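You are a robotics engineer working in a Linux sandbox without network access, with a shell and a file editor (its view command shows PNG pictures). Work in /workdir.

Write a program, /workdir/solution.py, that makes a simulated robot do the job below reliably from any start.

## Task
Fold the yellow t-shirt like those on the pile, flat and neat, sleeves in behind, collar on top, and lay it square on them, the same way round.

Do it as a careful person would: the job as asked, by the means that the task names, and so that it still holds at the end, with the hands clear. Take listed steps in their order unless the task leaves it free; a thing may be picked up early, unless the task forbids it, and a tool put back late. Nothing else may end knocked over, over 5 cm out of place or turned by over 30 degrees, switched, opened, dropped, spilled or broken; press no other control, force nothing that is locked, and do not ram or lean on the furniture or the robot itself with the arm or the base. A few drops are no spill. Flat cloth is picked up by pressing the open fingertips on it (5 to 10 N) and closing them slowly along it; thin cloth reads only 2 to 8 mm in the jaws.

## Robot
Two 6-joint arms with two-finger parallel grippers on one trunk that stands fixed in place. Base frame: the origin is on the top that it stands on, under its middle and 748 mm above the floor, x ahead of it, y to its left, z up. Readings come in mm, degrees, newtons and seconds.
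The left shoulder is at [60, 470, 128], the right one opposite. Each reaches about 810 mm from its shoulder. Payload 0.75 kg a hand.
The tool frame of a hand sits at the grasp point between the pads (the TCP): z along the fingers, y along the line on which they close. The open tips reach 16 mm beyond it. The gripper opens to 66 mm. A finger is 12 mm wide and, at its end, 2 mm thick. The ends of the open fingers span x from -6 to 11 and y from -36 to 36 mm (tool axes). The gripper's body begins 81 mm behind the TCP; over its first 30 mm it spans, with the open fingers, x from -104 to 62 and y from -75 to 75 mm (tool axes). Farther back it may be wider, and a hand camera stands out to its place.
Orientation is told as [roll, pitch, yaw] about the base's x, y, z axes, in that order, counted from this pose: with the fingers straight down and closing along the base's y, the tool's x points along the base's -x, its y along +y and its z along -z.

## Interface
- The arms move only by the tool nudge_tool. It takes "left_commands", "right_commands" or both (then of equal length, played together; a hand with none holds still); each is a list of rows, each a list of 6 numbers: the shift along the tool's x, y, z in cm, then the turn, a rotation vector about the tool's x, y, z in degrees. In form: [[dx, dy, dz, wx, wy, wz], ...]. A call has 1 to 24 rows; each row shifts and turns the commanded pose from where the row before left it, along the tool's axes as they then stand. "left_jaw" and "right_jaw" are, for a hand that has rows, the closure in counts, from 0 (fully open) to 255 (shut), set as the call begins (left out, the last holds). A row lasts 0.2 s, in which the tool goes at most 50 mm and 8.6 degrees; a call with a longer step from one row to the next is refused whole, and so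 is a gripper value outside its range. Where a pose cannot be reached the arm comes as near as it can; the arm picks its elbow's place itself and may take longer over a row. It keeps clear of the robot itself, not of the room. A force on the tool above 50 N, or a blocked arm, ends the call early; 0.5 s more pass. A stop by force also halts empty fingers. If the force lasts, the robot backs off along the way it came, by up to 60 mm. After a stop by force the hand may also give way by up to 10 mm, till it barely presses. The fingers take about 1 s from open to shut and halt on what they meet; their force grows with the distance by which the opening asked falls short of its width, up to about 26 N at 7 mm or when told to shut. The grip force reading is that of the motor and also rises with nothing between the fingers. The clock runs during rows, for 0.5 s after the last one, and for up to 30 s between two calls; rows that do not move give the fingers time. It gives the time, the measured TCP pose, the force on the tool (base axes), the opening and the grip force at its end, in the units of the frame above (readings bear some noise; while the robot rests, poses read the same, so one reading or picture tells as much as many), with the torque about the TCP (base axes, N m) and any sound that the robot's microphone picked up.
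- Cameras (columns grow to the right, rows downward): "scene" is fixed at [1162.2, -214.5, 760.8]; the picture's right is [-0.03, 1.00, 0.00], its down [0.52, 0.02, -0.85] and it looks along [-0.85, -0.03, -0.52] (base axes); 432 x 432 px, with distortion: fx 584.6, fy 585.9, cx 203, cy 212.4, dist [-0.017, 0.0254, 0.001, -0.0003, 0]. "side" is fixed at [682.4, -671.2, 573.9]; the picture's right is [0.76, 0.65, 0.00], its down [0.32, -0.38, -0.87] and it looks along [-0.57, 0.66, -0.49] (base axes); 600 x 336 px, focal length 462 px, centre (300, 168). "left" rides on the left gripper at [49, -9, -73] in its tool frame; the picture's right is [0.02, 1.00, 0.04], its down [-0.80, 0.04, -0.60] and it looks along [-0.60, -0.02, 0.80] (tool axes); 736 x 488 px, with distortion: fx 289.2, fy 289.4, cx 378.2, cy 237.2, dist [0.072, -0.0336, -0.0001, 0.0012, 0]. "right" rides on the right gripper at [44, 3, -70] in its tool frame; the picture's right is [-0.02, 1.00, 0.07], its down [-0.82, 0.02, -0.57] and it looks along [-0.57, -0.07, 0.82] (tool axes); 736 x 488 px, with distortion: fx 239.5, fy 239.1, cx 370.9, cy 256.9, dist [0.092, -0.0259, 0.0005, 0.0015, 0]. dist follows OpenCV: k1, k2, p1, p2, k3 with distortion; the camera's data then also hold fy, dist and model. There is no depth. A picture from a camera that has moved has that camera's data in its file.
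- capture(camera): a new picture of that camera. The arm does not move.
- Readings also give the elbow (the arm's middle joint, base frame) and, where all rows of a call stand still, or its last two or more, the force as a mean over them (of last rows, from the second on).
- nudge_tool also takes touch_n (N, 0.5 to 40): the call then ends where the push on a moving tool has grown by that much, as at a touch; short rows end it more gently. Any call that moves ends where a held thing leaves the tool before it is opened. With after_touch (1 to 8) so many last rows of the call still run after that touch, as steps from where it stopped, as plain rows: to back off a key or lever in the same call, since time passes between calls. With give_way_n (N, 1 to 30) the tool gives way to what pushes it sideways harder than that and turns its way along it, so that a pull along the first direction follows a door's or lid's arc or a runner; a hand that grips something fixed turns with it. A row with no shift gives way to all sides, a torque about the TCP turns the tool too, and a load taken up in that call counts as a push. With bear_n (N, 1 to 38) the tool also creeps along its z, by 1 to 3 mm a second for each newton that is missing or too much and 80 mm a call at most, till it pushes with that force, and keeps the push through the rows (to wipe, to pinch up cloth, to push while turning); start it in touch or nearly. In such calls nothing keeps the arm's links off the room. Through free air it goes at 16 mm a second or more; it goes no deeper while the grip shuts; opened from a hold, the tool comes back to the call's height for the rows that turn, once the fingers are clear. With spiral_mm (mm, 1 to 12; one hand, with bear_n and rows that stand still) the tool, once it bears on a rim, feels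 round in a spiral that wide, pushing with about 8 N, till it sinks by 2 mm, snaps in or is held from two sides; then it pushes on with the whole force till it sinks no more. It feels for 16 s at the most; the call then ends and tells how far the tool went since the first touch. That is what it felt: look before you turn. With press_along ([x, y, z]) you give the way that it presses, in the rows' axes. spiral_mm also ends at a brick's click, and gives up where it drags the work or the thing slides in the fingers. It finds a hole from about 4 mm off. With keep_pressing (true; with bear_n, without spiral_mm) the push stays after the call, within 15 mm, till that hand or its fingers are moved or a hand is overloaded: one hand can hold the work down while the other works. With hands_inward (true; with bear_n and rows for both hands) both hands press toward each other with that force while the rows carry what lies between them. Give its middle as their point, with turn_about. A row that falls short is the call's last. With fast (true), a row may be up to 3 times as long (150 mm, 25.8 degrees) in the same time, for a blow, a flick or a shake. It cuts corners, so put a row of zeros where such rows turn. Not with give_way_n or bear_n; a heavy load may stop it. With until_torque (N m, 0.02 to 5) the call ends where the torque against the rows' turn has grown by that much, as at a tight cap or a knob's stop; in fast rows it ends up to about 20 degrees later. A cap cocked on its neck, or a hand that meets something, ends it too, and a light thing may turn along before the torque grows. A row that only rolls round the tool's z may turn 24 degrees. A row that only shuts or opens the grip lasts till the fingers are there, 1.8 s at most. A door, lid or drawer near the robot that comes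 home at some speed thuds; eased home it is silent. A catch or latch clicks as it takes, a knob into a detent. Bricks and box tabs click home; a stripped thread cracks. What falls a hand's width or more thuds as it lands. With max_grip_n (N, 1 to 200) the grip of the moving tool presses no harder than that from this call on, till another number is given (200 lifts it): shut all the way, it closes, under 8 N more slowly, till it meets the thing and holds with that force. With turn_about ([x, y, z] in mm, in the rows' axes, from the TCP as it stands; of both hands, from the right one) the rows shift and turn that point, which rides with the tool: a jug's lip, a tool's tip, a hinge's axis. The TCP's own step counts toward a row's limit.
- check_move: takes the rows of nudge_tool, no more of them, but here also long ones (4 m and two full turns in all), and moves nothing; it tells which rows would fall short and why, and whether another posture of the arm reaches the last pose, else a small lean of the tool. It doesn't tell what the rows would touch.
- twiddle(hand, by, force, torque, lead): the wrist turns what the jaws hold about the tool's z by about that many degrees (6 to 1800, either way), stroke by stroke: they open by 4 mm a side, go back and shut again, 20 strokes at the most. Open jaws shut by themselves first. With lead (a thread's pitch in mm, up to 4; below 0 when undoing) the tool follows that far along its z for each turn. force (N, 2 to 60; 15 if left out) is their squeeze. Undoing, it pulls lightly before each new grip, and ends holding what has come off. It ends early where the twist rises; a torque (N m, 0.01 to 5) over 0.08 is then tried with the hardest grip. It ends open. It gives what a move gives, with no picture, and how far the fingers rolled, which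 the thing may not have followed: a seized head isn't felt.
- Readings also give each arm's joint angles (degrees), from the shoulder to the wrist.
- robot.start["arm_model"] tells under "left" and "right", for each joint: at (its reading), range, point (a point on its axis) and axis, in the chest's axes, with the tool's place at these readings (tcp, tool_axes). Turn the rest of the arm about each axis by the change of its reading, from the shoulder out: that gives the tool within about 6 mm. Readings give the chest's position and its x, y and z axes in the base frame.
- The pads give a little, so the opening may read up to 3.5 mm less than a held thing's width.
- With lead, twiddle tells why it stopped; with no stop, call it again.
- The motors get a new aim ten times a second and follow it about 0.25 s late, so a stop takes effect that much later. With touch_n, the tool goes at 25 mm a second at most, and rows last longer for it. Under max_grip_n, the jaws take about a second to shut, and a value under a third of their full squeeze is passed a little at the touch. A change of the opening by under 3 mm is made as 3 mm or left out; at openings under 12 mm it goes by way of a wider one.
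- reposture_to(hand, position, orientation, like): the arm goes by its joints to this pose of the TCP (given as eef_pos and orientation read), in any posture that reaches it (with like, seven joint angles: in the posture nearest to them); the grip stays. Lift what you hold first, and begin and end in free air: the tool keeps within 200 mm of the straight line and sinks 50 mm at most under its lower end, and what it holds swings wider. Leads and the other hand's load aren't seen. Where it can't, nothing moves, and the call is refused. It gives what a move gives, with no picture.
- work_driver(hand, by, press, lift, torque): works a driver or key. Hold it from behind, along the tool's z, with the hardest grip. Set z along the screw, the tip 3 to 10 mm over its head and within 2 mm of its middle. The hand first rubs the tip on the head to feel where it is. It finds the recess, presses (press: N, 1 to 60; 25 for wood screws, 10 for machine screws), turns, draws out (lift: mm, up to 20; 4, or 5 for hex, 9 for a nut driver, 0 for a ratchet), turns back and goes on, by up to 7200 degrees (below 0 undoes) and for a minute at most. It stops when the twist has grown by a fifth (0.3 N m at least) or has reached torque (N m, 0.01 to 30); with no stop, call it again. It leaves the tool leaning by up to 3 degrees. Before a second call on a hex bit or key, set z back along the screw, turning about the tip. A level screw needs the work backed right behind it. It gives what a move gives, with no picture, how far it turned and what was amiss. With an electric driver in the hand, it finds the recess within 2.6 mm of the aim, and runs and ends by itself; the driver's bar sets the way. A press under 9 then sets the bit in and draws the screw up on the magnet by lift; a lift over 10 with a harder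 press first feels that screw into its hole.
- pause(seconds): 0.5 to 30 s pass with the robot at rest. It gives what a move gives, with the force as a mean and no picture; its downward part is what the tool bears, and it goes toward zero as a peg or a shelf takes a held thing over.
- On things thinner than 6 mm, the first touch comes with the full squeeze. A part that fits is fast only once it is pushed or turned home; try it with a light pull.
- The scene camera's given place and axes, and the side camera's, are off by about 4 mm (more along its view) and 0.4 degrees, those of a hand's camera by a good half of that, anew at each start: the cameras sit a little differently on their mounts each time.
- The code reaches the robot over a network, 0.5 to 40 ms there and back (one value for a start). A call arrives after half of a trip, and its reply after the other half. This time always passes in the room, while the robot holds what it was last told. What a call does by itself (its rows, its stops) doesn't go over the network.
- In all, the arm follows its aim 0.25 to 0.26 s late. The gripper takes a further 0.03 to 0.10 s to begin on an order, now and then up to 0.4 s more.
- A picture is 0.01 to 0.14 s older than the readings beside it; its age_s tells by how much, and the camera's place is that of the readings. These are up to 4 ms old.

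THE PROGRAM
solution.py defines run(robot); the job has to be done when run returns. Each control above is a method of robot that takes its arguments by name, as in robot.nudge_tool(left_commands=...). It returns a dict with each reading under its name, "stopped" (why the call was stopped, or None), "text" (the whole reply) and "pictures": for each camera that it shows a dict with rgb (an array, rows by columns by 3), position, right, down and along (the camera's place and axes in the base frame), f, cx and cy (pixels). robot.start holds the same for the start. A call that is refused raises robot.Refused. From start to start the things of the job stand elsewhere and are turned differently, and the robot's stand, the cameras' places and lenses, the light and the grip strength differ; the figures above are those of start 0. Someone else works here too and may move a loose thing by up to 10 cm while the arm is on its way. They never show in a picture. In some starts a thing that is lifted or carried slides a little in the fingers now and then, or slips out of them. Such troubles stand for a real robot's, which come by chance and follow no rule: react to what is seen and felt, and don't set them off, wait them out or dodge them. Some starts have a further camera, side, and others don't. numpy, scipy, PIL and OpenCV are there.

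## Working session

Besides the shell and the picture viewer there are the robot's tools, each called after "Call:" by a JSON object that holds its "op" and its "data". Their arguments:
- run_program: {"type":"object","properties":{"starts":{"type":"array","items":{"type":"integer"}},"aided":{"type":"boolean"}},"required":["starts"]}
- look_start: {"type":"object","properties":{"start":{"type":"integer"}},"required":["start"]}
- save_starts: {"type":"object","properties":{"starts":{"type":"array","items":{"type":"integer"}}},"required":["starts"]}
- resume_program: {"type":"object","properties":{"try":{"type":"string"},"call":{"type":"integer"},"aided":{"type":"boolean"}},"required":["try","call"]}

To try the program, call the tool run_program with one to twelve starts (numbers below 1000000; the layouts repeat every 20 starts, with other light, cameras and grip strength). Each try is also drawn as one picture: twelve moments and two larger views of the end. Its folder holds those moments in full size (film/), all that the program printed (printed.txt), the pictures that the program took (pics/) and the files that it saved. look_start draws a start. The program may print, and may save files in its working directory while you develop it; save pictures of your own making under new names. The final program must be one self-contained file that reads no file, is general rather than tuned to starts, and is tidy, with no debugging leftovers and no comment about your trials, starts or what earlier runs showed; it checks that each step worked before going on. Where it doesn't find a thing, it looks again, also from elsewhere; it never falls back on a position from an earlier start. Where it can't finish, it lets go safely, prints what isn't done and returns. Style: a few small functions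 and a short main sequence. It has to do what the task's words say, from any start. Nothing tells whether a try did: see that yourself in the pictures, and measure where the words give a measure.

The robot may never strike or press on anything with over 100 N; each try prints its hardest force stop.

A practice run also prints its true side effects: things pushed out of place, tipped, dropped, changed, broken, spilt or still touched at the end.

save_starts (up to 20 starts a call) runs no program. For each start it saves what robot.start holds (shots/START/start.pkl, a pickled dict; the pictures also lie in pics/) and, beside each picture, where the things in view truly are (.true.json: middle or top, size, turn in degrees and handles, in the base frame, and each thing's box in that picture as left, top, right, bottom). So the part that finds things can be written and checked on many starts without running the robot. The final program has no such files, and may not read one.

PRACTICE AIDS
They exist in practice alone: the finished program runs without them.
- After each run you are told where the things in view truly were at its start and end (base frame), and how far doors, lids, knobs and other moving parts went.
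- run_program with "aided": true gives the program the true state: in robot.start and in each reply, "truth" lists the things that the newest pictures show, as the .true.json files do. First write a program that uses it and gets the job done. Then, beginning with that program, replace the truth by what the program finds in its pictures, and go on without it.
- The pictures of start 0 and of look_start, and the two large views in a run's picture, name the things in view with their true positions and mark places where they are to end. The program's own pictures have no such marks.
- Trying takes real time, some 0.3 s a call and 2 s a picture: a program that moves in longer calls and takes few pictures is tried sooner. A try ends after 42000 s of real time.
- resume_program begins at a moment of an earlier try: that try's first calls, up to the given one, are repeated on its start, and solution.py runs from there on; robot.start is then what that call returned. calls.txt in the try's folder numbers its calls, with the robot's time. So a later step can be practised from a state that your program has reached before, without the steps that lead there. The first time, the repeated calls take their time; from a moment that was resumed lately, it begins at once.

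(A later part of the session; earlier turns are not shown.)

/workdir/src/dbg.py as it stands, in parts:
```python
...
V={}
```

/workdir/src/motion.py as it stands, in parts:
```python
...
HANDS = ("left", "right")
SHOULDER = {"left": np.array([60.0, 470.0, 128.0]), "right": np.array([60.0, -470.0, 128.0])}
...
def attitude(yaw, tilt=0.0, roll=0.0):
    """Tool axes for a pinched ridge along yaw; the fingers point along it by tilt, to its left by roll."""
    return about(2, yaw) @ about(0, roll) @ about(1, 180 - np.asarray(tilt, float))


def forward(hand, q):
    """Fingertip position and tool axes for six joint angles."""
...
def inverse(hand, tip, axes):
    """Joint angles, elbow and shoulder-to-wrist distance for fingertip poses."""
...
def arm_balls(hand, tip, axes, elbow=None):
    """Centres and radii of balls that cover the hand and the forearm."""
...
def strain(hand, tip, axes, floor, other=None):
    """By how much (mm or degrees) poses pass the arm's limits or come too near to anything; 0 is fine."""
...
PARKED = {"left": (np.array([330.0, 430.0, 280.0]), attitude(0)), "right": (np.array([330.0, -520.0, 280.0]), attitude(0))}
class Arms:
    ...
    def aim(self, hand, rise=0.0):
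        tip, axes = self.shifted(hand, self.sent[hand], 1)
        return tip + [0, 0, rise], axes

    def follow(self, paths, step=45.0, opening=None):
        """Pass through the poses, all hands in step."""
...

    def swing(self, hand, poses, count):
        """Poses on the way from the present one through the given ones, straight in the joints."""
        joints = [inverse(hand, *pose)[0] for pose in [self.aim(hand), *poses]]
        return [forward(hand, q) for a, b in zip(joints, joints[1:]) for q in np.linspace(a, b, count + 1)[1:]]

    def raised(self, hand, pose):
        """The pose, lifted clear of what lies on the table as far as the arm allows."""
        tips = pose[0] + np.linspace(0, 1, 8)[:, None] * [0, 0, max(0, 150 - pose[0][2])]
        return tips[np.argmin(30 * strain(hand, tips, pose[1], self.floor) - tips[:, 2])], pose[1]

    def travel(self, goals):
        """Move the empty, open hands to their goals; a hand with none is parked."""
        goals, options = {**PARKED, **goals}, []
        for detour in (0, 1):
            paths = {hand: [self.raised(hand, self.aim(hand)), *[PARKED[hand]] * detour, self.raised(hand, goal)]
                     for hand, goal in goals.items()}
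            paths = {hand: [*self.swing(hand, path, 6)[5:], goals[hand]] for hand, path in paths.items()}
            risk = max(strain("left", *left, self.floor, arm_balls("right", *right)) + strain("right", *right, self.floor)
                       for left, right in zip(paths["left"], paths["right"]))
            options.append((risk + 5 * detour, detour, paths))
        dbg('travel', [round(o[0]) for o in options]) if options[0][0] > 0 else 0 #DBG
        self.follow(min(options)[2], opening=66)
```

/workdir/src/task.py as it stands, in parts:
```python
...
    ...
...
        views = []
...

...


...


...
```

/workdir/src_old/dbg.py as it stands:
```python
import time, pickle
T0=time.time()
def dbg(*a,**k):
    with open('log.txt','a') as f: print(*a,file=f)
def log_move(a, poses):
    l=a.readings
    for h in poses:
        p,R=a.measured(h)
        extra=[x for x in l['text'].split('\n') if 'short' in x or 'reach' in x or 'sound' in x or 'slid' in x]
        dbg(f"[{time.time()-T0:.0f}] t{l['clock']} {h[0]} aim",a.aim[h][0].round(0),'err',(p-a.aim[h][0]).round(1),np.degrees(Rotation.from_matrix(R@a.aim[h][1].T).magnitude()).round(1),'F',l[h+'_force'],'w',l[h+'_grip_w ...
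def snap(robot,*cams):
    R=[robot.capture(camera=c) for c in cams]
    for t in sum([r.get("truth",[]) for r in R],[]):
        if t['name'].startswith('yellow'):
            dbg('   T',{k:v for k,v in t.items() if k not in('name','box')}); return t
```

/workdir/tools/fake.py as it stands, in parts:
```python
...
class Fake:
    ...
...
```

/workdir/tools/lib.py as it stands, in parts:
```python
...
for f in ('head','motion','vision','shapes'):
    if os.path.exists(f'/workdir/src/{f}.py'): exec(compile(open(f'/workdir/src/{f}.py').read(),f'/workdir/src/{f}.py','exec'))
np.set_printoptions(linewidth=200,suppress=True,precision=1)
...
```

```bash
LEFT_HALF = np.array([0, 151j, 230 + 151j, 218 + 187j, 299 + 238j, 358 + 138j, 384 + 70j, 398 + 50j, 388 + 25j, 385])
SHIRT = np.r_[LEFT_HALF, LEFT_HALF[-2::-1].conj()]
PRINT = np.array([232 + 45j, 245 + 60j, 290 + 10j, 312 - 10j, 280 - 35j, 232 - 52j])
NECK, MIDDLE = 385, 200


def trimmed(left=np.inf, right=np.inf, below=0.0):
    """The shirt's outline with its sides or its lower part folded away."""
    return np.maximum(SHIRT.real, below) + 1j * np.clip(SHIRT.imag, -right, left)


FOLDED = trimmed(84, 84, 207)


def border(outline):
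    """Points along an outline and their outward normals."""
    sides = [(a, b, int(abs(b - a) / 8)) for a, b in zip(outline, outline[1:]) if abs(b - a) > 14]
    return (np.concatenate([a + (b - a) * (np.arange(n) + 0.5) / n for a, b, n in sides]),
            np.concatenate([[1j * (b - a) / abs(b - a)] * n for a, b, n in sides]))


def beyond(corners, spots):
    """How far spots lie outside the convex hull of the corners (negative inside)."""
    faces = ConvexHull(xyz(corners)[:, :2]).equations
    return (xyz(spots, 1.0) @ faces.T).max(-1)


class Plan:
    """Several views merged into a plan of the table at one height: cloth 1, unseen 0, else -1."""

    def __init__(self, views, errors, height):
        spots = CORNER + CELL * (np.arange(CELLS[0])[:, None] + 1j * np.arange(CELLS[1]))
        labels = np.array([view.labels(errors, xyz(spots, height)) for view in views])
        self.cells = np.sign(np.where(labels < 0, 1.6 * labels, labels).sum(0))
        self.dbg = views, errors, height #DBG

    def cloth(self, spots):
        return sample(self.cells, xyz((spots - CORNER) / CELL)[..., :2])

    def edge(self, frame, points, normals, reach):
        """How far along its normal the cloth's edge lies from each point of a frame; NaN where none is seen."""
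        steps = np.arange(-reach, reach + 1.0)[:, None]
        values = self.cloth(frame.at(points + steps * normals))
        crossing = (values[1:-2] > 0) & (values[2:-1] <= 0) & (values[3:] < 0)
        nearest = np.argmin(np.where(crossing, abs(steps[1:-2]), np.inf), 0)
        return np.where(crossing.any(0), nearest + 1.5 - reach, np.nan)

    def search(self, outline, avoid=None):
        """The frame in which an outline with the print on its chest matches best, and how well (up to 1)."""
        coarse = cv2.resize(self.cells, None, fx=0.2, fy=0.2, interpolation=cv2.INTER_AREA)
        spots = CORNER + CELL * (2 + 2j + 5 * (np.arange(len(coarse))[:, None] + 1j * np.arange(coarse.shape[1])))
        if avoid is not None:
            coarse[beyond(avoid, spots) < 0] = -1
        middle, found = (outline.real.min() + NECK) / 2, []
        for angle in range(-180, 180, 8):
            body, mark = (cv2.fillPoly(np.zeros((71, 71), np.float32), [np.int32(
                1.6 * xyz(spin(angle) * (corners - middle))[:, 1::-1] + 560)], 1, shift=4) for corners in (outline, PRINT))
            kernel = 2 * body - cv2.dilate(body, np.ones((7, 7))) - 2.5 * mark
            scores = cv2.filter2D(coarse, -1, kernel / abs(kernel).sum(), borderType=cv2.BORDER_CONSTANT)
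            found.append((scores.max(), angle, spots.flat[scores.argmax()] - spin(angle) * middle))
        score, angle, origin = max(found)
        return self.fit(Frame(origin, angle), *border(outline)), score

    def fit(self, frame, points, normals):
        """The frame, moved so that these points of it lie on the cloth's edges."""
        slopes = np.c_[normals.real, normals.imag, (1j * (points - points.mean()) / normals).real / 100]
        for slack in (15, 10, 6, 4, 3):
            gaps = self.edge(frame, points, normals, 10 + 2 * slack)
            weighted = slopes.T * np.nan_to_num(1 / (1 + (gaps / slack) ** 2))
            x, y, turn = np.linalg.solve(weighted @ slopes + 0.2 * np.eye(3), weighted @ np.nan_to_num(gaps))
            angle = frame.angle + np.degrees(turn / 100)
            frame = Frame(frame.at(points.mean() + x + 1j * y) - spin(angle) * points.mean(), angle)
        return frame


def viewpoint(hand, target, floor, offset, wrist, distance):
    """A reachable pose whose camera looks at the target from about that offset and distance."""
    yaw, tilt, roll, far = combinations(np.arange(0, 360, 15), np.arange(-45, 31, 7.5), np.arange(-37.5, 38, 7.5),
                                        distance - np.arange(0, 121, 40))
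    axes = attitude(yaw, tilt, roll)
    eye = target - far[:, None] * (axes @ GAZE)
    tip = eye + axes @ (TIP - EYE)
    cost = (np.linalg.norm((eye - target - xyz(offset))[:, :2], axis=1) + 1.2 * (distance - far)
            + 2 * abs(inverse(hand, tip, axes)[0][:, 5] - wrist)
            + 100 * (strain(hand, tip, axes, floor) + np.maximum(170 - tip[:, 2], 0) + np.maximum(130 - tip[:, 0], 0)))
    return tip[cost.argmin()], axes[cost.argmin()]


E
python3 - <<'E'
s=open('/workdir/src/vision.py').read()
s=s.replace('''    def edge_rays(self):''','''    def labels(self, errors, points):
        eye, axes = self.pose(errors)
        spots = np.nan_to_num(self.pixels((points - eye) @ axes), nan=-9).astype(np.float32)
        return cv2.remap(self.label, spots, None, cv2.INTER_LINEAR)

    def edge_rays(self):''')
open('/workdir/src/vision.py','w').write(s)
E
cat > src/task.py <<'E'
# ---------------------------------------------------------------- the work place

PLATES = np.array([165 - 365j, -170 - 365j, -170 - 575j, 165 - 575j])


class Shirt(NamedTuple):
    plan: Plan
    frame: Frame
    open_sides: tuple


class Grip(NamedTuple):
    spot: complex
    yaw: float
    tilt: float


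class Bench:
    """The arms and what they have found out about the table and the pile."""

    def __init__(self, robot):
        self.robot, self.arms = robot, Arms(robot, self.floor)
        self.table, self.pile_top, self.pile = 0.0, 60.0, None
        self.half_width = self.pile_end = self.known_table = self.shirt_spot = None

    def floor(self, spots):
        if self.pile is None:
            return self.pile_top + 60
        local = self.pile.local(spots) - 300
        outside = np.maximum(abs(local.real) - 100, abs(local.imag) - 90)
        return np.interp(outside, [15, 45], [self.pile_top + 5, self.table])

    def picture(self, hand):
        picture = self.robot.capture(camera=hand)["pictures"][hand]
        return dbg_view(View(hand, picture, *self.arms.reading(hand)), picture) #DBG
        return View(hand, picture, *self.arms.reading(hand))

    def look(self, hand, spot, height, shots):
        """Views of a spot, one for each (offset of the camera, wrist angle, distance)."""
        views = []
        for shot in shots:
            self.arms.travel({hand: viewpoint(hand, xyz(spot, height), self.floor, *shot)})
            views.append(self.picture(hand))
        return views

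    def plan(self, views, height):
        return Plan(views, self.arms.errors, height)

    def survey(self):
        """Find the shirt and the pile, and calibrate the arms on the shirt's outline."""
        views = []
        for x, y in ((300, 200), (450, 100), (200, 330), (450, 350)):
            for hand, side in zip(HANDS, (1, -1)):
                views += self.look(hand, x + 1j * side * y, 0, [(0, -60 * side, 520), (0, 50 * side, 520)])
            shirt, shirt_score = self.plan(views, 0).search(SHIRT)
            pile, pile_score = self.plan(views, 45).search(FOLDED, avoid=shirt.at(SHIRT))
            dbg('coarse', shirt, shirt_score, pile, pile_score) #DBG
            if min(shirt_score, pile_score) > 0.4:
                break
        else:
            raise Setback("the shirt and the pile were not both found")
        for hand, side in (("right", -1), ("left", 1)):
            views += self.look(hand, shirt.at(220), 0, [(150 + 100j * side, 110 * side, 470), (-80j * side, 35 * side, 380),
                                                        (-170, -35 * side, 500), (230j * side, -110 * side, 450)])
        self.arms.errors, height, misfit = calibrate(
            views, lambda spots: (beyond(shirt.at(SHIRT), spots) < 45) & (beyond(pile.at(FOLDED), spots) > 40))
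        dbg('calib', self.arms.errors, height, misfit) #DBG
        if not misfit < 2:
            raise Setback("the views of the shirt do not agree")
        self.table, self.pile, self.shirt_spot = height - 3, pile, shirt.at(220)
        self.known_table = np.r_[shirt.at(SHIRT), pile.at(FOLDED), PLATES]
        self.measure_pile()

    def measure_pile(self):
        """The place, height and size of the pile's top shirt; its print gives the height in stereo."""
        for _ in range(3):
            middle = self.pile.at(300)
            views = self.look("left", middle, self.pile_top, [(120j, -45, 400), (0, 0, 400), (-120j, 45, 400)])
            pile, score = self.plan(views, self.pile_top - 6).search(FOLDED, avoid=self.shirt_spot + 130 * spin(np.arange(0, 360, 45)))
            if score < 0.5:
                continue
            heights = self.table + np.arange(15.0, 130)
            patch = pile.at(np.dot([1, 1j], combinations(np.arange(222, 330, 3), np.arange(-66, 67, 3))))
            labels = sum(view.labels(self.arms.errors, xyz(patch, heights[:, None])) for view in views)
            self.pile_top = heights[(labels ** 2).sum(1).argmax()]
            plan = self.plan(views, self.pile_top - 6)
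            self.pile = plan.fit(pile, *border(FOLDED))
            points, normals = border(FOLDED)
            gaps = plan.edge(self.pile, points, normals, 20)
            self.half_width = 84 + np.nanmean(gaps[abs(normals.imag) > 0.99])
            self.pile_end = 207 - np.nanmedian(gaps[normals.real < -0.99])
            dbg_plan('pile', plan, self.pile, FOLDED, self.pile.at(303), score, self.pile_top, self.half_width, self.pile_end) #DBG
            if abs(self.pile.at(300) - middle) < 60 and np.isfinite(self.half_width + self.pile_end):
                return
        raise Setback("the pile was not found")

    def find_shirt(self):
        """The shirt on the table and which of its sides (1 left, -1 right) are not tucked in."""
        views = []
        for hand in ("right", "right", "left"):
            views += self.look(hand, self.shirt_spot, self.table, [(0, -50, 520), (0, 50, 520)])
            plan, found = self.plan(views, self.table + 7), []
            for open_sides in ((1, -1), (1,), (-1,), ()):
                frame, score = plan.search(self.outline(open_sides), avoid=self.pile.at(FOLDED))
                found.append((score, open_sides, frame))
            score, open_sides, frame = max(found)
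            seen = np.mean(plan.cloth(frame.at(border(self.outline(open_sides))[0])) != 0)
            dbg_plan('shirt', plan, frame, self.outline(open_sides), open_sides, seen, np.round([100 * f[0] for f in found])) #DBG
            if score > 0.55:
                self.shirt_spot = frame.at(220)
                if seen > 0.9 or hand == "left":
                    return Shirt(plan, frame, open_sides)
        raise Setback("the shirt does not lie spread out on the table")

    def outline(self, open_sides):
        return trimmed(*(np.inf if side in open_sides else self.half_width for side in (1, -1)))

    def crowding(self, spots):
        """By how much outlines overlap the pile or the robot's feet, or leave the known part of the table."""
        over = [30 - beyond(self.pile.at(FOLDED), spots), 70 - abs(spots), -0.5 * beyond(PLATES, spots),
                0.5 * (beyond(self.known_table, spots) - 35)]
        return np.maximum(over, 0).max(-1).sum(0)

    def best_grip(self, hand, spot, ridge, turn=0.0, twists=(-15, 0, 15)):
        """Cost and grip of the easiest pinch along a ridge from which the hand can still turn by that much."""
        twist, flip, tilt = combinations(twists, (0, 180), np.arange(-30, 46, 15))
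        yaw = np.asarray(ridge)[..., None] + twist + flip
        tip, axes = xyz(np.asarray(spot)[..., None], self.table + 5), attitude(yaw, tilt)
        wrist = inverse(hand, tip, axes)[0][..., 5]
        cost = (20 * strain(hand, tip, axes, self.floor) + 20 * strain(hand, tip + [0, 0, 45], axes, self.floor)
                + 5 * np.maximum(abs(wrist - turn) - 150, 0) + 0.1 * abs(wrist - turn / 2) + abs(tilt) + abs(twist))
        best = cost.argmin(-1)
        return cost.min(-1), Grip(spot, ridge + (twist + flip)[best], tilt[best])

    def pinch(self, plan, grips, opening=36, force=9):
        """Press the open fingertips on the cloth and close them along it."""
        arms = self.arms
        arms.travel({hand: (xyz(grip.spot, self.table + 55), attitude(grip.yaw, grip.tilt)) for hand, grip in grips.items()})
        patch = np.dot([1, 1j], combinations(np.arange(-90, 91, 4), np.arange(-90, 91, 4)))
        spots = np.concatenate([grip.spot + patch for grip in grips.values()])
        agreement = self.plan([self.picture(hand) for hand in grips], self.table + 9).cloth(spots) * plan.cloth(spots)
        dbg('close look', (agreement < 0).sum() / (agreement != 0).sum(), grips) #DBG
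        if (agreement < 0).sum() > 0.2 * (agreement != 0).sum():
            raise Setback("the shirt is no longer where it was seen")
        softness = {hand: 1 / (0.5 + 2e5 / abs(grip.spot - complex(*SHOULDER[hand][:2])) ** 2) for hand, grip in grips.items()}
        arms.follow({hand: [arms.aim(hand, 8.5 * abs(spin(grip.tilt).imag) - 52 - force * softness[hand])]
                     for hand, grip in grips.items()}, 12, opening)
        for _ in range(4):
            lack = {hand: force - arms.readings[hand + "_force"][2] for hand in grips}
            if all(-6 < value < 2.5 for value in lack.values()):
                break
            arms.follow({hand: [arms.aim(hand, -np.clip(lack[hand] * softness[hand], -6, 7))] for hand in grips})
        arms.follow({hand: [arms.aim(hand, 0.1)] for hand in grips}, 0.011, 0)
        if min(arms.readings[hand + "_grip_width"] for hand in grips) < 1:
            raise Setback("a pinch took no cloth")

    def paths(self, grips, keys):
        """Poses of both hands for keys of (spot between them, turn, height, lean, the lean's weight).

        With a positive lean the fingers point to the left of the line from the right hand to the left.
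        """
        left, right = grips["left"].spot, grips["right"].spot
        keys = np.array([((left + right) / 2, 0, self.table + 4, 0, 0.1), *keys], complex)
        steps = [np.linspace(a, b, 2 + int(np.linalg.norm((b - a)[:3] * [1, 3, 1]) / 45))[1:] for a, b in zip(keys, keys[1:])]
        middle, *rest = np.concatenate([keys[:1], *steps]).T
        turn, height, lean, weight = np.real(rest)
        paths, others = {}, [None] * len(turn)
        for hand, grip in grips.items():
            tips = xyz(middle + (grip.spot - middle[0]) * spin(turn), height)
            way = np.sign((spin(grip.yaw) / (left - right)).real)
            wishes = [(0, grip.tilt, way * value) for value in lean]
            weights = [(50, 50, 50)] + [(4, 1.5, value) for value in weight[1:]]
            paths[hand] = list(zip(tips, lean_along(hand, tips, grip.yaw + turn, wishes, weights, self.floor, others)))
            others = [arm_balls(hand, *pose) for pose in paths[hand]]
        return {hand: path[1:] for hand, path in paths.items()}

    def carry(self, paths, step=32):
        self.arms.follow(paths, step)
        dbg_snap(self) #DBG
        if min(self.arms.readings[hand + "_grip_width"] for hand in paths) < 1:
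            raise Setback("the cloth slipped out of a hand")

    def release(self, hands=HANDS):
        """Open the fingers a little and draw them back."""
        self.arms.follow({hand: [self.arms.aim(hand, 3)] for hand in hands}, 1.1, 26)
        poses = {hand: self.arms.aim(hand) for hand in hands}
        self.arms.follow({hand: [(tip - 35 * axes[:, 2] + [0, 0, rise], axes) for rise in (5, 35)]
                          for hand, (tip, axes) in poses.items()}, 20)


# ---------------------------------------------------------------- the folds

def fold_line(shirt, across):
    """The spots for the left hand (at the hem) and the right (at the shoulder) on a line along the shirt."""
    spots = {}
    for hand, end, way in (("left", 0, -1), ("right", 377, 1)):
        frame = shirt.frame
        if len(shirt.open_sides) == 1:
            points, normals = border(SHIRT)
            near = (abs(points.real - end) < 110) & (points.imag * shirt.open_sides[0] > -55)
            frame = shirt.plan.fit(frame, points[near], normals[near])
        gaps = shirt.plan.edge(frame, end + 1j * (across + np.arange(-8, 9, 4)), way, 110)
        if np.isnan(gaps).all():
            raise Setback("the end of a fold line was not seen")
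        spots[hand] = frame.at(end + way * (np.nanmedian(gaps) - 26) + 1j * across)
    return spots


def smoother_side(shirt):
    """The side to take the shirt by: what is turned over on the other side then falls open."""
    points, normals = border(SHIRT)
    missing = shirt.plan.cloth(shirt.frame.at(points - np.arange(10, 41, 10)[:, None] * normals)) < 0
    dbg('missing', missing[:, points.imag > 0].mean(), missing[:, points.imag < 0].mean()) #DBG
    return -1 if missing[:, points.imag > 0].mean() > missing[:, points.imag < 0].mean() + 0.1 else 1


def line_cost(bench, frames, across, turn=0.0):
    """How hard it is to pinch a line along the shirt, for an array of frames."""
    return sum(bench.best_grip(hand, frames.at(along + 1j * across), frames.angle, np.asarray(turn)[..., None])[0]
               for hand, along in zip(HANDS, (26, 351)))


def frames_round(spot, reach, angles):
    x, y, angle = combinations(np.linspace(-reach, reach, 11), np.linspace(-reach, reach, 11), angles)
    return Frame(spot + x + 1j * y - MIDDLE * spin(angle), angle)


def folding_place(bench, side):
    """Where to lay the shirt with its first side tucked in, so that the arms can do all the folds."""
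    frames, across = frames_round(275 - 180j, 90, np.arange(-140, -94, 7.5)), side * (bench.half_width + SLACK)
    cost = 10 * bench.crowding(frames.at(border(bench.outline((-side,)))[0][::3, None]).T) + line_cost(bench, frames, -across)
    for hand, along, way in (("left", 26, -1), ("right", 351, 1)):
        for edge in (1, -1):
            tips = xyz(frames.at(along + 80j * edge), bench.table + 15)
            cost += 0.7 * np.min([strain(hand, tips, attitude(frames.angle + flip, 0, roll * edge), bench.floor)
                                  for flip, roll in ((0, -40), (180, 40))], 0)
        cost += 20 * strain(hand, xyz(frames.at(MIDDLE + 55j * way), bench.table + np.array([[5], [60]])),
                            attitude(frames.angle - 90 * way, 42), bench.floor).max(0)
    dbg('place', frames.at(MIDDLE)[cost.argmin()], frames.angle[cost.argmin()], cost.min()) #DBG
    return Frame(frames.origin[cost.argmin()], frames.angle[cost.argmin()])


def slide_within_reach(bench, shirt, across):
    """Drag the flat shirt the shortest way to where both hands can pinch that line."""
    frames = frames_round(shirt.frame.at(MIDDLE), 125, shirt.frame.angle + np.arange(-70, 21, 10))
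    points = border(SHIRT)[0][::3, None]
    points = points[shirt.plan.cloth(shirt.frame.at(0.92 * points[:, 0] + 0.08 * MIDDLE)) >= 0]
    cost = (10 * bench.crowding(frames.at(points).T) + abs(frames.at(points) - shirt.frame.at(points)).mean(0)
            + 2 * line_cost(bench, frames, across - 15, -120 - frames.angle))
    goal = Frame(frames.origin[cost.argmin()], frames.angle[cost.argmin()])
    turn = goal.angle - shirt.frame.angle
    dbg('slide', goal.at(MIDDLE) - shirt.frame.at(MIDDLE), turn, cost.min()) #DBG
    spots = {"left": fold_line(shirt, 110)["left"], "right": fold_line(shirt, across)["right"]}
    grips = {hand: bench.best_grip(hand, spot, shirt.frame.angle, turn, np.arange(-75, 91, 15))[1] for hand, spot in spots.items()}
    middle = sum(spots.values()) / 2
    paths = bench.paths(grips, [(middle, 0, bench.table + 20, 0, 1), (goal.at(shirt.frame.local(middle)), turn, bench.table + 16, 0, 1)])
    bench.pinch(shirt.plan, grips, opening=28)
    bench.carry(paths, 22)
    bench.release()


def tuck_first_side(bench, shirt):
    """Lift the shirt by one fold line, turn it and lay it down on the part beyond the line."""
    side = smoother_side(shirt)
    across, goal = side * (bench.half_width + SLACK), folding_place(bench, side)
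    spots = fold_line(shirt, across)
    angle = np.angle(spots["right"] - spots["left"], deg=True)
    turn = wrap(goal.angle - angle + 90) - 90
    choices = {hand: bench.best_grip(hand, spot, angle, turn) for hand, spot in spots.items()}
    dbg('first', side, [c[0].round() for c in choices.values()]) #DBG
    if max(cost for cost, _ in choices.values()) > 150:
        return slide_within_reach(bench, shirt, across)
    grips, start = {hand: grip for hand, (_, grip) in choices.items()}, sum(spots.values()) / 2
    keys = [(start - 1j * side * spin(angle) * back, share * turn, bench.table + height, 0, 0.1)
            for back, share, height in ((18, 0, 80), (78, 0.15, 300))]
    keys += [(goal.at(188 + 1j * (across - side * back)), turn, bench.table + height, side * lean, weight)
             for back, height, lean, weight in ((255, 350, 0, 0.1), (310, 315, 0, 0.1), (205, 150, 10, 0.1),
                                                (65, 25, 40, 0.3), (8, 14, 45, 1))]
    paths = bench.paths(grips, keys)
    bench.pinch(shirt.plan, grips)
    bench.carry(paths, 35)
    bench.release()


def tuck_second_side(bench, shirt):
    """Raise the open side by its fold line till the sleeve hangs free, and lay it back on the sleeve."""
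    side = shirt.open_sides[0]
    spots = fold_line(shirt, side * (bench.half_width + SLACK))
    angle = np.angle(spots["right"] - spots["left"], deg=True)
    grips = {hand: bench.best_grip(hand, spot, angle)[1] for hand, spot in spots.items()}
    keys = [(sum(spots.values()) / 2 - 1j * side * spin(angle) * back, 0, bench.table + height, side * lean, weight)
            for back, height, lean, weight in ((18, 50, 0, 0.1), (140, 165, 0, 0.1), (95, 115, 10, 0.1),
                                               (30, 35, 40, 0.3), (5, 16, 45, 2))]
    paths = bench.paths(grips, keys)
    bench.pinch(shirt.plan, grips)
    bench.carry(paths, 30)
    bench.release()


def fold_onto_pile(bench, shirt):
    """Lift the strip by its middle and lay it on the pile with the lower half underneath."""
    plan, frame = shirt.plan, shirt.frame
    along = np.arange(150.0, 351, 10)
    left, right = (np.nanmedian(plan.edge(frame, along + 1j * side * bench.half_width, 1j * side, 40)) for side in (1, -1))
    neck = np.nanmedian(plan.edge(frame, NECK + 1j * np.arange(-20, 21, 5), 1, 40))
    dbg('strip', left, right, neck) #DBG
    if not np.isfinite(left + right + neck):
        raise Setback("the edges of the folded sides were not seen")
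    middle = bench.pile_end - V['a'] + neck + 0.5j * (left - right)
    half = bench.half_width + (left + right) / 2 - V['inset']
    grips = {hand: Grip(frame.at(middle + 1j * way * half), frame.angle - 90 * way, 37.5) for hand, way in zip(HANDS, (-1, 1))}
    turn, top = wrap(bench.pile.angle - frame.angle), bench.pile_top
    keys = [(frame.at(middle), 0, bench.table + 230, 0, 0.1), (frame.at(middle - 50), 0.15 * turn, top + 220, 0, 0.1)]
    keys += [(bench.pile.at(bench.pile_end + back), turn, top + height, lean, weight) for back, height, lean, weight in V['lay']]
    paths = bench.paths(grips, keys)
    reach = [inverse("right", tip, attitude(grips["right"].yaw + turn - 15, 52, 10))[2] for tip, _ in paths["right"]]
    together = np.argmax(np.r_[reach, np.inf] > 598)
    dbg('together', together, len(reach), paths['right'][together - 1][0]) #DBG
    bench.pinch(plan, grips, opening=V['open'], force=12)
    bench.carry({hand: path[:together] for hand, path in paths.items()})
    if together < len(reach):
        bench.release(["right"])
        bench.carry({"left": paths["left"][together:]})
    bench.release(HANDS[:1 + (together == len(reach))])


SLACK = 8


def run(robot):
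    bench = Bench(robot)
    dbg_start(bench) #DBG
    bench.survey()
    for _ in range(6):
        try:
            shirt = bench.find_shirt()
            if len(shirt.open_sides) == 2:
                tuck_first_side(bench, shirt)
            elif shirt.open_sides:
                tuck_second_side(bench, shirt)
            else:
                bench.measure_pile()
                fold_onto_pile(bench, shirt)
                break
        except Setback as setback:
            print(setback)
            dbg('SETBACK', setback) #DBG
            bench.release()
    dbg_end(bench) #DBG
    bench.arms.travel({})
E
cat > src/dbg.py <<'E'


import time, pickle
T0=time.time(); NPLAN=[0]
np.set_printoptions(linewidth=250,suppress=True,precision=1,legacy='1.25')
def short(x):
    if isinstance(x,(complex,np.complexfloating)): return f'({x.real:.0f},{x.imag:.0f})'
    if isinstance(x,(float,np.floating)): return f'{x:.2f}' if abs(x)<2 else f'{x:.1f}'
    if isinstance(x,dict): return '{'+' '.join(f'{k}:{short(v)}' for k,v in x.items())+'}'
    if isinstance(x,(tuple,list)): return '['+' '.join(map(short,x))+']'
    return str(x)
def dbg(*a):
    with open('log.txt','a') as f: print(*map(short,a),file=f)
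def log_move(a, poses):
    l=a.readings; out=[f"[{time.time()-T0:.0f}] t{l['clock']}"]
    for h in poses:
        p,R=a.reading(h)
        out+=[h[0],a.aim(h)[0].round().astype(int),'e',(p-a.sent[h][0]).round().astype(int),round(np.degrees(Rotation.from_matrix(R@a.sent[h][1].T).magnitude())),'Fz',str(l[h+'_force'][2]),'w',str(l[h+'_grip_width']),'|']
    dbg(*out,l['stopped'] or '',*[x for x in l['text'].split('\n') if 'short' in x or 'reach' in x or 'sound' in x or 'slid' in x])
def dbg_view(v,p): v.rgb=p['rgb']; return v
def dbg_warp(views,errors,P):
    acc=np.zeros(P.shape); n=np.zeros(P.shape[:2]+(1,))
    for v in views:
        eye,ax=v.pose(errors); uv=np.nan_to_num(v.pixels((P-eye)@ax),nan=-9).astype(np.float32)
        w=((cv2.remap(v.label,uv,None,0)!=0)+1e-4)[...,None]*np.where(n>.5,1e-6,1); acc+=w*cv2.remap(np.ascontiguousarray(v.rgb),uv,None,2); n+=w
    im=(acc/n)[...,::-1]; return np.clip(im*(215/np.percentile(im[...,2],92)),0,255).astype(np.uint8).copy()
def dbg_plan(name,plan,frame,outline,*info):
    dbg(name,frame,*info); views,errors,h=plan.dbg
    L=np.arange(440,-50,-1.)[:,None]+1j*np.arange(270,-270,-1.); im=dbg_warp(views,errors,xyz(frame.at(L),h))
    cv2.polylines(im,[np.int32(np.c_[270-outline.imag,440-outline.real])],True,(0,0,255)); NPLAN[0]+=1
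    cv2.imwrite(f'plan{NPLAN[0]:02d}_{name}.png',im)
def dbg_snap(bench):
    r=bench.robot.capture(camera='scene')
    if 'side' in bench.robot.start['pictures']: bench.robot.capture(camera='side')
    for t in r.get('truth',[]):
        if t['name'].startswith('yellow'): dbg('   T',{k:t[k] for k in('own_corners','neck','top_z')})
def dbg_end(bench):
    p=bench.pile; z=bench.pile_top+22
    views=bench.look('left',p.at(300),z,[(0,0,380)])
    L=np.arange(440,165,-.5)[:,None]+1j*np.arange(135,-135,-.5); im=dbg_warp(views,bench.arms.errors,xyz(p.at(L),z))
    cv2.polylines(im,[np.int32(2*np.c_[135-FOLDED.imag,440-FOLDED.real])],True,(0,0,255),2); cv2.imwrite('end_top.png',im)
    for k,(h,off) in enumerate((('left',-280j),('right',-80+300j))):
        v=bench.look(h,p.at(300),z,[(off*spin(p.angle),0,340)])[0]; eye,ax=v.pose(bench.arms.errors)
        d=xyz(p.at(300),z-15)-eye; r=np.cross(d,[0,0,1]); r/=np.linalg.norm(r); u=np.cross(d,r); u/=np.linalg.norm(u)
        g=np.arange(-150,150,.6); cv2.imwrite(f'end_side{k}.png',dbg_warp([v],bench.arms.errors,eye+d+g[None,:,None]*r+g[50:-50,None,None]*u))
def dbg_start(bench):
    k=int(bench.robot.start['pictures']['left']['f']*10+bench.robot.start['pictures']['right']['cx']*10)
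    rng=np.random.default_rng(k); name=''
    for key,opts in OPTS.items():
        i=rng.integers(len(opts)); V[key]=opts[i]
        if len(opts)>1: name+=f'{key}{opts[i] if np.isscalar(opts[i]) else i} '
    dbg('VAR',name)
V={}
E
cat > src/opts.py <<'E'
OPTS=dict(a=[10],inset=[26,34],open=[44],lay=[[(195,205,0,.1),(120,100,15,.1),(55,32,45,.3),(26,24,50,2)],[(215,205,0,.1),(190,165,0,.1),(140,85,15,.1),(75,32,45,.3),(26,24,50,2)]])
E
cat > build.sh <<'E'
#!/bin/sh
cd /workdir
if [ "$1" = final ]; then cat src/head.py src/motion.py src/vision.py src/shapes.py src/task.py | grep -v '#DBG' > solution.py
else cat src/head.py src/motion.py src/vision.py src/shapes.py src/task.py src/dbg.py src/opts.py > solution.py; fi
python3 -c "import solution" && wc -l solution.py
E
chmod +x build.sh; ./build.sh
cat > tools/fake.py <<'E'
"""kinematic dry run with drawn pictures; the cloth follows the hands ideally"""
import sys,os,pickle,json,numpy as np,cv2,time
sys.path.insert(0,'/workdir'); import solution as S
from scipy.spatial.transform import Rotation
D=np.diag([-1.,1,-1])
import glob
def truth(n):
    T={}
    for f in glob.glob(f'/workdir/shots/{n%20}/pics/*.true.json'):
        for t in json.load(open(f))['things']:
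            if t['name'] not in T or t['centre'][2]>T[t['name']]['centre'][2]: T[t['name']]=t
    return T['yellow t-shirt'],T['folded yellow t-shirt']
class Fake:
    class Refused(Exception): pass
    def __init__(s,n):
        s.start=pickle.load(open(f'/workdir/shots/{n}/start.pkl','rb')); s.r=dict(s.start); s.r['text']=''
        T,P=truth(n); c=lambda v:complex(*v[:2]); oc=[c(v) for v in T['own_corners']]; N=c(T['neck'])
        a0,b0,a1,b1=(oc[1],N,-151j,385) if n==10 else (oc[0],N,151j,385) if n==13 else (oc[0],oc[1],151j,-151j)
        ang=np.angle((b0-a0)/(b1-a1),deg=True); s.f=S.Frame(a0-S.spin(ang)*a1,ang); s.z=P['centre'][2]-49
        s.p=S.Frame(c(P['centre'])-303*S.spin(P['yaw']+90),P['yaw']+90); s.lim=[140 if n in(7,8,10,18) else 999,999,0]; s.held=None; s.sz=s.z
        s.mount={}
        for h in S.HANDS:
            p,R=s.pose(h); k=s.start['pictures'][h]; s.mount[h]=R.T@(k['position']-p),R.T@np.array([k['right'],k['down'],k['along']]).T
    def pose(s,h): return np.array(s.r[h+'_eef_pos']),Rotation.from_euler('xyz',s.r[h+'_orientation'],degrees=True).as_matrix()@D
    def tip(s,h): p,R=s.pose(h); return p+R@S.TIP
    def pause(s,seconds): return s.r
    def capture(s,camera):
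        if camera not in S.HANDS: return dict(s.r)
        k=dict(s.start['pictures'][camera]); p,R=s.pose(camera); e=p+R@s.mount[camera][0]; A=R@s.mount[camera][1]
        k.update(position=e,right=A[:,0],down=A[:,1],along=A[:,2],dist=np.zeros(5)); im=np.zeros((488,736,3),np.uint8); im[:]=(90,100,120)
        for f,o,z in ((s.p,S.FOLDED,s.z+57),(s.f,S.trimmed(*s.lim),s.sz)):
            for o,col in ((o,(190,140,40)),(np.r_[S.PRINT,S.PRINT[:1]],(110,70,55))):
                o=np.concatenate([np.linspace(a,b,20) for a,b in zip(o,o[1:])]); q=(S.xyz(f.at(o),z)-e)@A; q=q[q[:,2]>5]
                if len(q)>2: cv2.fillPoly(im,[np.int32(16*(q[:,:2]/q[:,2:]*[k['f'],k['fy']]+[k['cx'],k['cy']]))],col,shift=4)
        k['rgb']=im; return dict(s.r,pictures={camera:k})
    def nudge_tool(s,**k):
        t=[complex(*s.tip(h)[:2]) for h in S.HANDS]
        if k.get('left_jaw')==255 and not s.held: s.held=[s.f.local(x) for x in t]; s.high=0
        elif s.held and k.get('right_jaw',255)<255:
            a,b=s.held; ang=np.angle((t[1]-t[0])/(b-a),deg=True); s.f=S.Frame(t[0]-S.spin(ang)*a,ang); s.held=None
            if s.high>100:
                s.lim=[999 if v==140 else v for v in s.lim]
                if abs(a-b)<200: s.lim[2]=a.real+10; s.sz=s.z+80
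                else: s.lim[int(a.imag<0)]=abs(a.imag)-8
        for h in S.HANDS:
            p,R=s.pose(h)
            for r in k.get(h+'_commands',[]):
                assert np.linalg.norm(r[:3])<=5 and np.linalg.norm(r[3:])<=8.6,r
                p=p+R@r[:3]*10; R=R@Rotation.from_rotvec(r[3:],degrees=True).as_matrix(); n=len(k[h+'_commands']); s.high=max(getattr(s,'high',0),p[2])
            s.r[h+'_eef_pos']=p; s.r[h+'_orientation']=Rotation.from_matrix(R@D).as_euler('xyz',degrees=True)
            s.r[h+'_force']=[0,0,10. if s.tip(h)[2]<s.z+4 else 0]
            if h+'_jaw' in k: s.r[h+'_grip_width']=max(3.5,round(66*(1-k[h+'_jaw']/255)))
        s.r['clock']=round(s.r['clock']+.5+.2*n,1); return s.r
if __name__=='__main__':
    for n in sys.argv[1:]:
        os.system(f'rm -rf /tmp/fake{n}; mkdir /tmp/fake{n}'); os.chdir(f'/tmp/fake{n}'); t=time.time(); f=Fake(int(n)); S.run(f); print(n,'clock',f.r['clock'],'cpu',round(time.time()-t))
E
python3 tools/fake.py 16 && grep -v '^\[' /tmp/fake16/log.txt | cut -c1-250
```

```text
827 solution.py
16 clock 194.0 cpu 7
VAR inset26 lay1 
travel [0 5]
travel [0 5]
travel [0 5]
coarse [(90,-206) 5.2] 0.86 [(444,352) -150.4] 0.83
travel [0 5]
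travel [0 5]
travel [0 5]
calib {left:[-0.  -0.  -0.   0.   0.  -0.  -0.2 -0.2 -0.6 -0.   0.1  0. ] right:[-0.  -0.1  0.  -0.  -0.  -0.  -0.3  0.2 -0.5  0.   0.1 -0. ]} -2.6 0.47
pile [(445,348) -150.0] (182,197) 0.80 57.4 85.0 206.0
travel [0 5]
travel [0 5]
shirt [(90,-207) 5.1] [1 -1] 0.89 [81. 69. 72. 49.]
shirt [(90,-207) 5.1] [1 -1] 0.89 [82. 69. 72. 49.]
shirt [(90,-207) 5.2] [1 -1] 0.94 [84. 71. 74. 50.]
missing 0.00 0.00
place (275,-162) -102.5 84.8
first 1 [10.0 8.0]
left leans [[0 0 -7] [0 0 -30] [0 0 -30] [0 7 0] [0 0 0] [0 0 -7] [0 0 -15] [0 15 -7]] strain 0.00
right leans [[0 0 0] [0 0 0] [0 0 0] [0 0 0] [0 0 0] [0 0 7] [0 0 30] [0 0 37]] strain 0.00
travel [1 6]
close look 0.08 {left:[(109,-111) 5.2 0] right:[(429,-83) 185.2 0]}
travel [0 5]
travel [0 5]
shirt [(311,34) -102.7] [-1] 0.96 [53. 59. 80. 68.]
left leans [[0 0 0] [0 0 0] [0 0 15] [0 0 30]] strain 0.00
right leans [[0 0 0] [0 0 0] [0 0 -15] [0 0 -37]] strain 0.00
close look 0.08 {left:[(215,27) -102.6 0] right:[(145,-287) 77.4 0]}
shirt [(316,33) -102.6] [] 0.95 [24. 45. 45. 80.]
pile [(445,348) -150.0] (182,197) 0.81 57.4 85.2 206.0
strip -1.50 -1.50 0.50
left leans [[0 37 0] [0 37 -15] [0 37 -15] [0 37 -15] [0 37 -15] [0 22 -22] [0 37 -45]] strain 0.00
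right leans [[0 37 0] [0 37 0] [0 37 0] [0 37 0] [0 37 0] [0 37 15] [-15 60 37]] strain 0.00
together 25 25 [272.5 182.5  81.4]
close look 0.07 {left:[(217,-147) -12.6 37.5] right:[(329,-172) -192.6 37.5]}
```

```bash
cd /workdir && sed -i 's/if options\[0\]\[0\] > 0 else/if options[0][0] > 3 else/' src/motion.py && ./build.sh && (python3 tools/fake.py 0 1 2 3 4 5 6 7 8 9 & python3 tools/fake.py 10 11 12 13 14 15 17 18 19; wait) | sort -n | tr '\n' ';'; for n in 0 1 2 3 4 5 6 7 8 9 10 11 12 13 14 15 17 18 19; do echo; echo -n "$n: "; grep -E '^(travel|place|first|slide|together|SETBACK)|strain [1-9]' /tmp/fake$n/log.txt | sed 's/leans.*strain/strain/' | tr '\n' ';' | cut -c1-420; done
```

```text
827 solution.py
0 clock 198.1 cpu 8;the edges of the folded sides were not seen;the end of a fold line was not seen;the end of a fold line was not seen;the end of a fold line was not seen;the end of a fold line was not seen;the end of a fold line was not seen;the end of a fold line was not seen;the end of a fold line was not seen;the end of a fold line was not seen;the end of a fold line was not seen;the end of a fold line was not seen;the end of a fold line was not seen;the end of a fold line was not seen;the end of a fold line was not seen;the end of a fold line was not seen;the end of a fold line was not seen;the end of a fold line was not seen;the end of a fold line was not seen;the end of a fold line was not seen;1 clock 192.8 cpu 6;2 clock 204.6 cpu 8;3 clock 143.4 cpu 6;4 clock 199.1 cpu 7;5 clock 232.5 cpu 9;6 clock 175.4 cpu 6;7 clock 225.0 cpu 10;8 clock 207.9 cpu 7;9 clock 192.5 cpu 6;10 clock 208.9 cpu 8;11 clock 181.3 cpu 6;12 clock 185.1 cpu 7;13 clock 179.3 cpu 6;14 clock 143.8 cpu 6;15 clock 182.6 cpu 6;17 clock 177.2 cpu 6;18 clock 201.5 cpu 7;19 clock 209.4 cpu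 8;
0: place (275,-144) -102.5 70.2;first 1 [4.0 8.0];travel [22 5];travel [6 11];together 25 25 [410.5 130.2  73.5];

1: place (275,-162) -102.5 81.3;first 1 [50.0 24.0];travel [75 11];travel [6 11];together 22 23 [236.1 184.9  79. ];

2: place (275,-162) -102.5 79.2;first 1 [4.0 8.0];travel [8 13];together 24 24 [287.6 153.8  76.1];

3: place (275,-126) -95.0 37.0;SETBACK the end of a fold line was not seen;travel [29 34];place (275,-126) -95.0 37.0;SETBACK the end of a fold line was not seen;travel [29 34];place (275,-126) -95.0 37.0;SETBACK the end of a fold line was not seen;travel [29 34];place (275,-126) -95.0 37.0;SETBACK the end of a fold line was not seen;travel [29 34];place (275,-126) -95.0 37.0;SETBACK the end of a fold line was not seen;

4: travel [4 9];place (275,-144) -102.5 75.1;first 1 [4.0 8.0];travel [7 12];together 27 27 [283.9 123.   79.6];

5: place (347,-126) -95.0 77.6;first 1 [18.0 24.0];travel [12 17];SETBACK the edges of the folded sides were not seen;travel [21 26];right strain 4.0;together 15 23 [405.7 111.4 258.7];travel [14 19];

6: travel [7 12];place (257,-180) -110.0 110.6;first 1 [34.0 8.0];together 27 27 [297.   91.1  82.5];

7: place (275,-90) -95.0 56.9;first -1 [3478.0 8.0];slide (0,25) -30.0 125.6;place (275,-90) -95.0 56.9;first -1 [3.0 8.0];SETBACK the end of a fold line was not seen;travel [34 39];SETBACK the end of a fold line was not seen;travel [34 39];SETBACK the end of a fold line was not seen;travel [34 39];SETBACK the end of a fold line was not seen;travel [34 39];

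8: place (275,-126) -95.0 67.3;first -1 [5886.0 21.0];slide (25,25) -70.0 282.0;place (275,-126) -95.0 67.3;first -1 [18.0 9.0];travel [8 13];together 23 23 [244.5 168.3  78.1];

9: place (275,-162) -102.5 79.3;first 1 [3.0 8.0];travel [8 13];together 23 23 [413.   92.6  77.7];

10: place (257,-162) -110.0 224.4;first -1 [5639.0 9.0];slide (-25,0) -30.0 312.5;place (257,-162) -110.0 224.4;SETBACK the end of a fold line was not seen;travel [20 25];place (257,-162) -110.0 224.4;first -1 [282.0 8.0];slide (50,0) -50.0 197.5;place (257,-162) -110.0 224.4;first -1 [1.00 4.0];SETBACK the end of a fold line was not seen;travel [20 25];travel [7 12];

11: travel [7 12];place (275,-90) -95.0 14.2;first 1 [4.0 9.0];travel [31 5];travel [14 19];together 26 26 [361.4 163.7  82.4];

12: place (275,-90) -95.0 20.1;first 1 [13.0 37.0];travel [14 19];together 21 24 [376.8 178.9 110.1];

13: place (275,-126) -95.0 39.2;first 1 [50.0 24.0];travel [71 41];travel [8 13];together 24 24 [186.1 162.4  74.8];

14: place (275,-126) -95.0 45.1;SETBACK the end of a fold line was not seen;travel [20 25];place (275,-126) -95.0 45.1;SETBACK the end of a fold line was not seen;travel [20 25];place (275,-126) -95.0 45.1;SETBACK the end of a fold line was not seen;travel [20 25];place (275,-126) -95.0 45.1;SETBACK the end of a fold line was not seen;travel [20 25];place (275,-126) -95.0 45.1;SETBACK the end of a fold line was not seen;

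15: travel [5 10];place (347,-126) -95.0 78.6;first 1 [50.0 24.0];travel [65 29];travel [11 16];together 24 24 [231.7 200.2  76.6];travel [6 11];

17: travel [7 12];place (311,-198) -117.5 187.5;first 1 [3.0 8.0];together 23 23 [305.3 131.1  78. ];

18: place (275,-126) -95.0 44.1;first -1 [5245.0 22.0];slide (25,25) -70.0 247.2;place (275,-126) -95.0 44.1;first -1 [2.0 9.0];travel [8 13];together 21 23 [219.8 186.2  99.3];travel [4 9];

19: place (275,-90) -95.0 14.4;first 1 [2.0 77.0];travel [14 19];together 16 27 [312.  165.4 267.4];travel [29 34];/workdir/solution.py:727: RuntimeWarning: All-NaN slice encountered
  left, right = (np.nanmedian(plan.edge(frame, along + 1j * side * bench.half_width, 1j * side, 40)) for side in (1, -1))
```

```bash
cd /workdir && cat > tools/ed.py <<'E'
def sub(f,*pairs):
    p=f'/workdir/src/{f}.py'; s=open(p).read()
    for a,b in zip(pairs[::2],pairs[1::2]):
        assert s.count(a)==1,(s.count(a),a); s=s.replace(a,b)
    open(p,'w').write(s)
def block(f,start,end,new):
    p=f'/workdir/src/{f}.py'; s=open(p).read(); assert s.count(start)==1,start; i=s.index(start); j=s.index(end,i+1) if end else len(s)
    open(p,'w').write(s[:i]+new+s[j:])
E
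python3 - <<'E'
exec(open('/workdir/tools/ed.py').read())
block('motion','    def swing(',None,'''    def raised(self, hand, pose):
        """Joint angles for the pose, lifted clear of what lies on the table as far as the arm allows."""
        tips = pose[0] + np.linspace(0, 1, 8)[:, None] * [0, 0, max(0, 160 - pose[0][2])]
        return inverse(hand, tips[np.argmin(30 * strain(hand, tips, pose[1], self.floor) - tips[:, 2])], pose[1])[0]

    def route(self, hand, goal, aside):
        """Poses up, across and down to the goal; aside, the hand turns while the arm is swung outward."""
        first, last = self.raised(hand, self.aim(hand)), self.raised(hand, goal)
        joints = np.linspace(first, last, 4)
        if aside:
            joints[1:3] = first, last
            joints[1:3, 0] = -25 * np.sign(SHOULDER[hand][1])
        joints = [first, *(q for a, b in zip(joints, joints[1:]) for q in np.linspace(a, b, 4)[1:])]
        return [forward(hand, q) for q in joints] + [goal]

    def travel(self, goals):
        """Move the empty, open hands to their goals; a hand with none is parked."""
        goals, options = {**PARKED, **goals}, []
        for aside in ((0, 0), (0, 1), (1, 0), (1, 1)):
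            paths = {hand: self.route(hand, goals[hand], way) for hand, way in zip(HANDS, aside)}
            risk = sum(strain("left", *left, self.floor, arm_balls("right", *right)) + strain("right", *right, self.floor)
                       for left, right in zip(paths["left"][1:-2], paths["right"][1:-2]))
            options.append((risk + 8 * sum(aside), aside, paths))
        dbg('travel', [round(o[0]) for o in options]) if options[0][0] > 8 else 0 #DBG
        self.follow(min(options)[2], opening=66)


''')
sub('task','''        for hand in ("right", "right", "left"):
            views += self.look(hand, self.shirt_spot, self.table, [(0, -50, 520), (0, 50, 520)])
''','''        for hand, wrists in (("right", (-90, 90)), ("right", (45, -45)), ("left", (-60, 60))):
            views += self.look(hand, self.shirt_spot, self.table, [(0, wrist, 520) for wrist in wrists])
''','seen > 0.9 or','seen > 0.98 or',
'frames_round(275 - 180j, 90, np.arange(-140, -94, 7.5))','frames_round(285 - 150j, 90, np.arange(-135, -82, 7.5))',
'+ 2 * line_cost(bench, frames, across - 15, -120 - frames.angle))','+ sum(line_cost(bench, frames, across + spare, -120 - frames.angle) for spare in (-15, 15)))',
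'''    reach = [inverse("right", tip, attitude(grips["right"].yaw + turn - 15, 52, 10))[2] for tip, _ in paths["right"]]
    together = np.argmax(np.r_[reach, np.inf] > 598)''','''    reach = [np.linalg.norm(tip - SHOULDER["right"]) for tip, _ in paths["right"]]
    together = np.argmax(np.r_[reach, np.inf] > V['reach'])''',
'[(0, -60 * side, 520), (0, 50 * side, 520)]','[(0, -90 * side, 520), (0, 90 * side, 520)]')
sub('opts','a=[10],','a=[10],reach=[785],')
E
./build.sh && (python3 tools/fake.py 0 1 3 5 7 8 & python3 tools/fake.py 10 12 13 14 17 19; wait) | sort -n | tr '\n' ';'; for n in 0 1 3 5 7 8 10 12 13 14 17 19; do echo; echo -n "$n: "; grep -E '^(travel|place|first|slide|together|SETBACK)|strain [1-9]' /tmp/fake$n/log.txt | sed 's/leans.*strain/strain/' | tr '\n' ';' | cut -c1-300; done; grep leans /tmp/fake5/log.txt | tail -2
```

```text
830 solution.py
0 clock 209.1 cpu 7;1 clock 203.3 cpu 6;3 clock 216.9 cpu 7;5 clock 212.9 cpu 8;7 clock 266.0 cpu 10;8 clock 253.3 cpu 9;10 clock 226.4 cpu 8;12 clock 196.9 cpu 6;13 clock 218.8 cpu 7;14 clock 209.2 cpu 6;17 clock 213.3 cpu 7;19 clock 201.6 cpu 6;
0: place (267,-132) -97.5 44.3;first 1 [4.0 8.0];travel [18 8 40 16];together 25 25 [411.1 129.2  72.4];

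1: place (267,-168) -105.0 87.3;first 1 [50.0 24.0];travel [134 8 51 25];together 23 23 [257.2 204.8  71.1];

3: place (267,-132) -97.5 44.4;first 1 [18.0 24.0];together 23 23 [487.3 144.4  76.4];

5: place (321,-132) -97.5 74.3;first 1 [18.0 24.0];right strain 4.0;together 21 23 [523.1 147.1 106.4];travel [22 30 37 45];

7: place (267,-96) -90.0 21.5;first -1 [3605.0 8.0];slide (0,0) -40.0 153.3;place (267,-96) -90.0 21.5;first -1 [2.0 8.0];travel [14 22 58 66];together 25 25 [283.  261.2  78.2];

8: place (303,-114) -90.0 51.7;first -1 [5973.0 21.0];slide (25,25) -70.0 281.4;place (303,-114) -90.0 51.7;first -1 [18.0 9.0];together 23 23 [247.9 166.5  69.9];

10: place (249,-168) -112.5 183.4;first -1 [5647.0 9.0];slide (50,-25) -50.0 349.2;place (249,-168) -112.5 183.4;first -1 [16.0 8.0];together 25 25 [292.3  97.9  74.7];travel [9 17 19 27];

12: place (267,-96) -90.0 4.3;first 1 [3.0 37.0];travel [13 21 57 65];together 25 25 [457.7 194.3  72.6];

13: place (285,-114) -90.0 16.6;first 1 [50.0 24.0];travel [143 8 76 51];travel [8 16 44 52];together 24 24 [185.8 163.3  74.6];

14: place (267,-132) -97.5 44.6;first 1 [4.0 9.0];travel [11 8 44 16];together 23 23 [427.4 136.5  81.9];

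17: travel [8 16 30 38];place (285,-204) -120.0 197.9;first 1 [3.0 8.0];travel [14 8 46 16];together 23 23 [301.5 134.2  83.8];

19: place (285,-96) -90.0 4.9;first 1 [2.0 70.0];travel [15 24 59 68];together 25 27 [440.5 209.8  91.2];travel [72 80 93 101];
left leans [[0 37 -7] [0 37 -22] [0 37 -22] [0 37 -22] [0 37 -22] [0 45 -30]] strain 0.00
right leans [[0 37 0] [0 37 -15] [0 37 -15] [0 37 -30] [0 52 -30] [-30 75 -7]] strain 4.0
```

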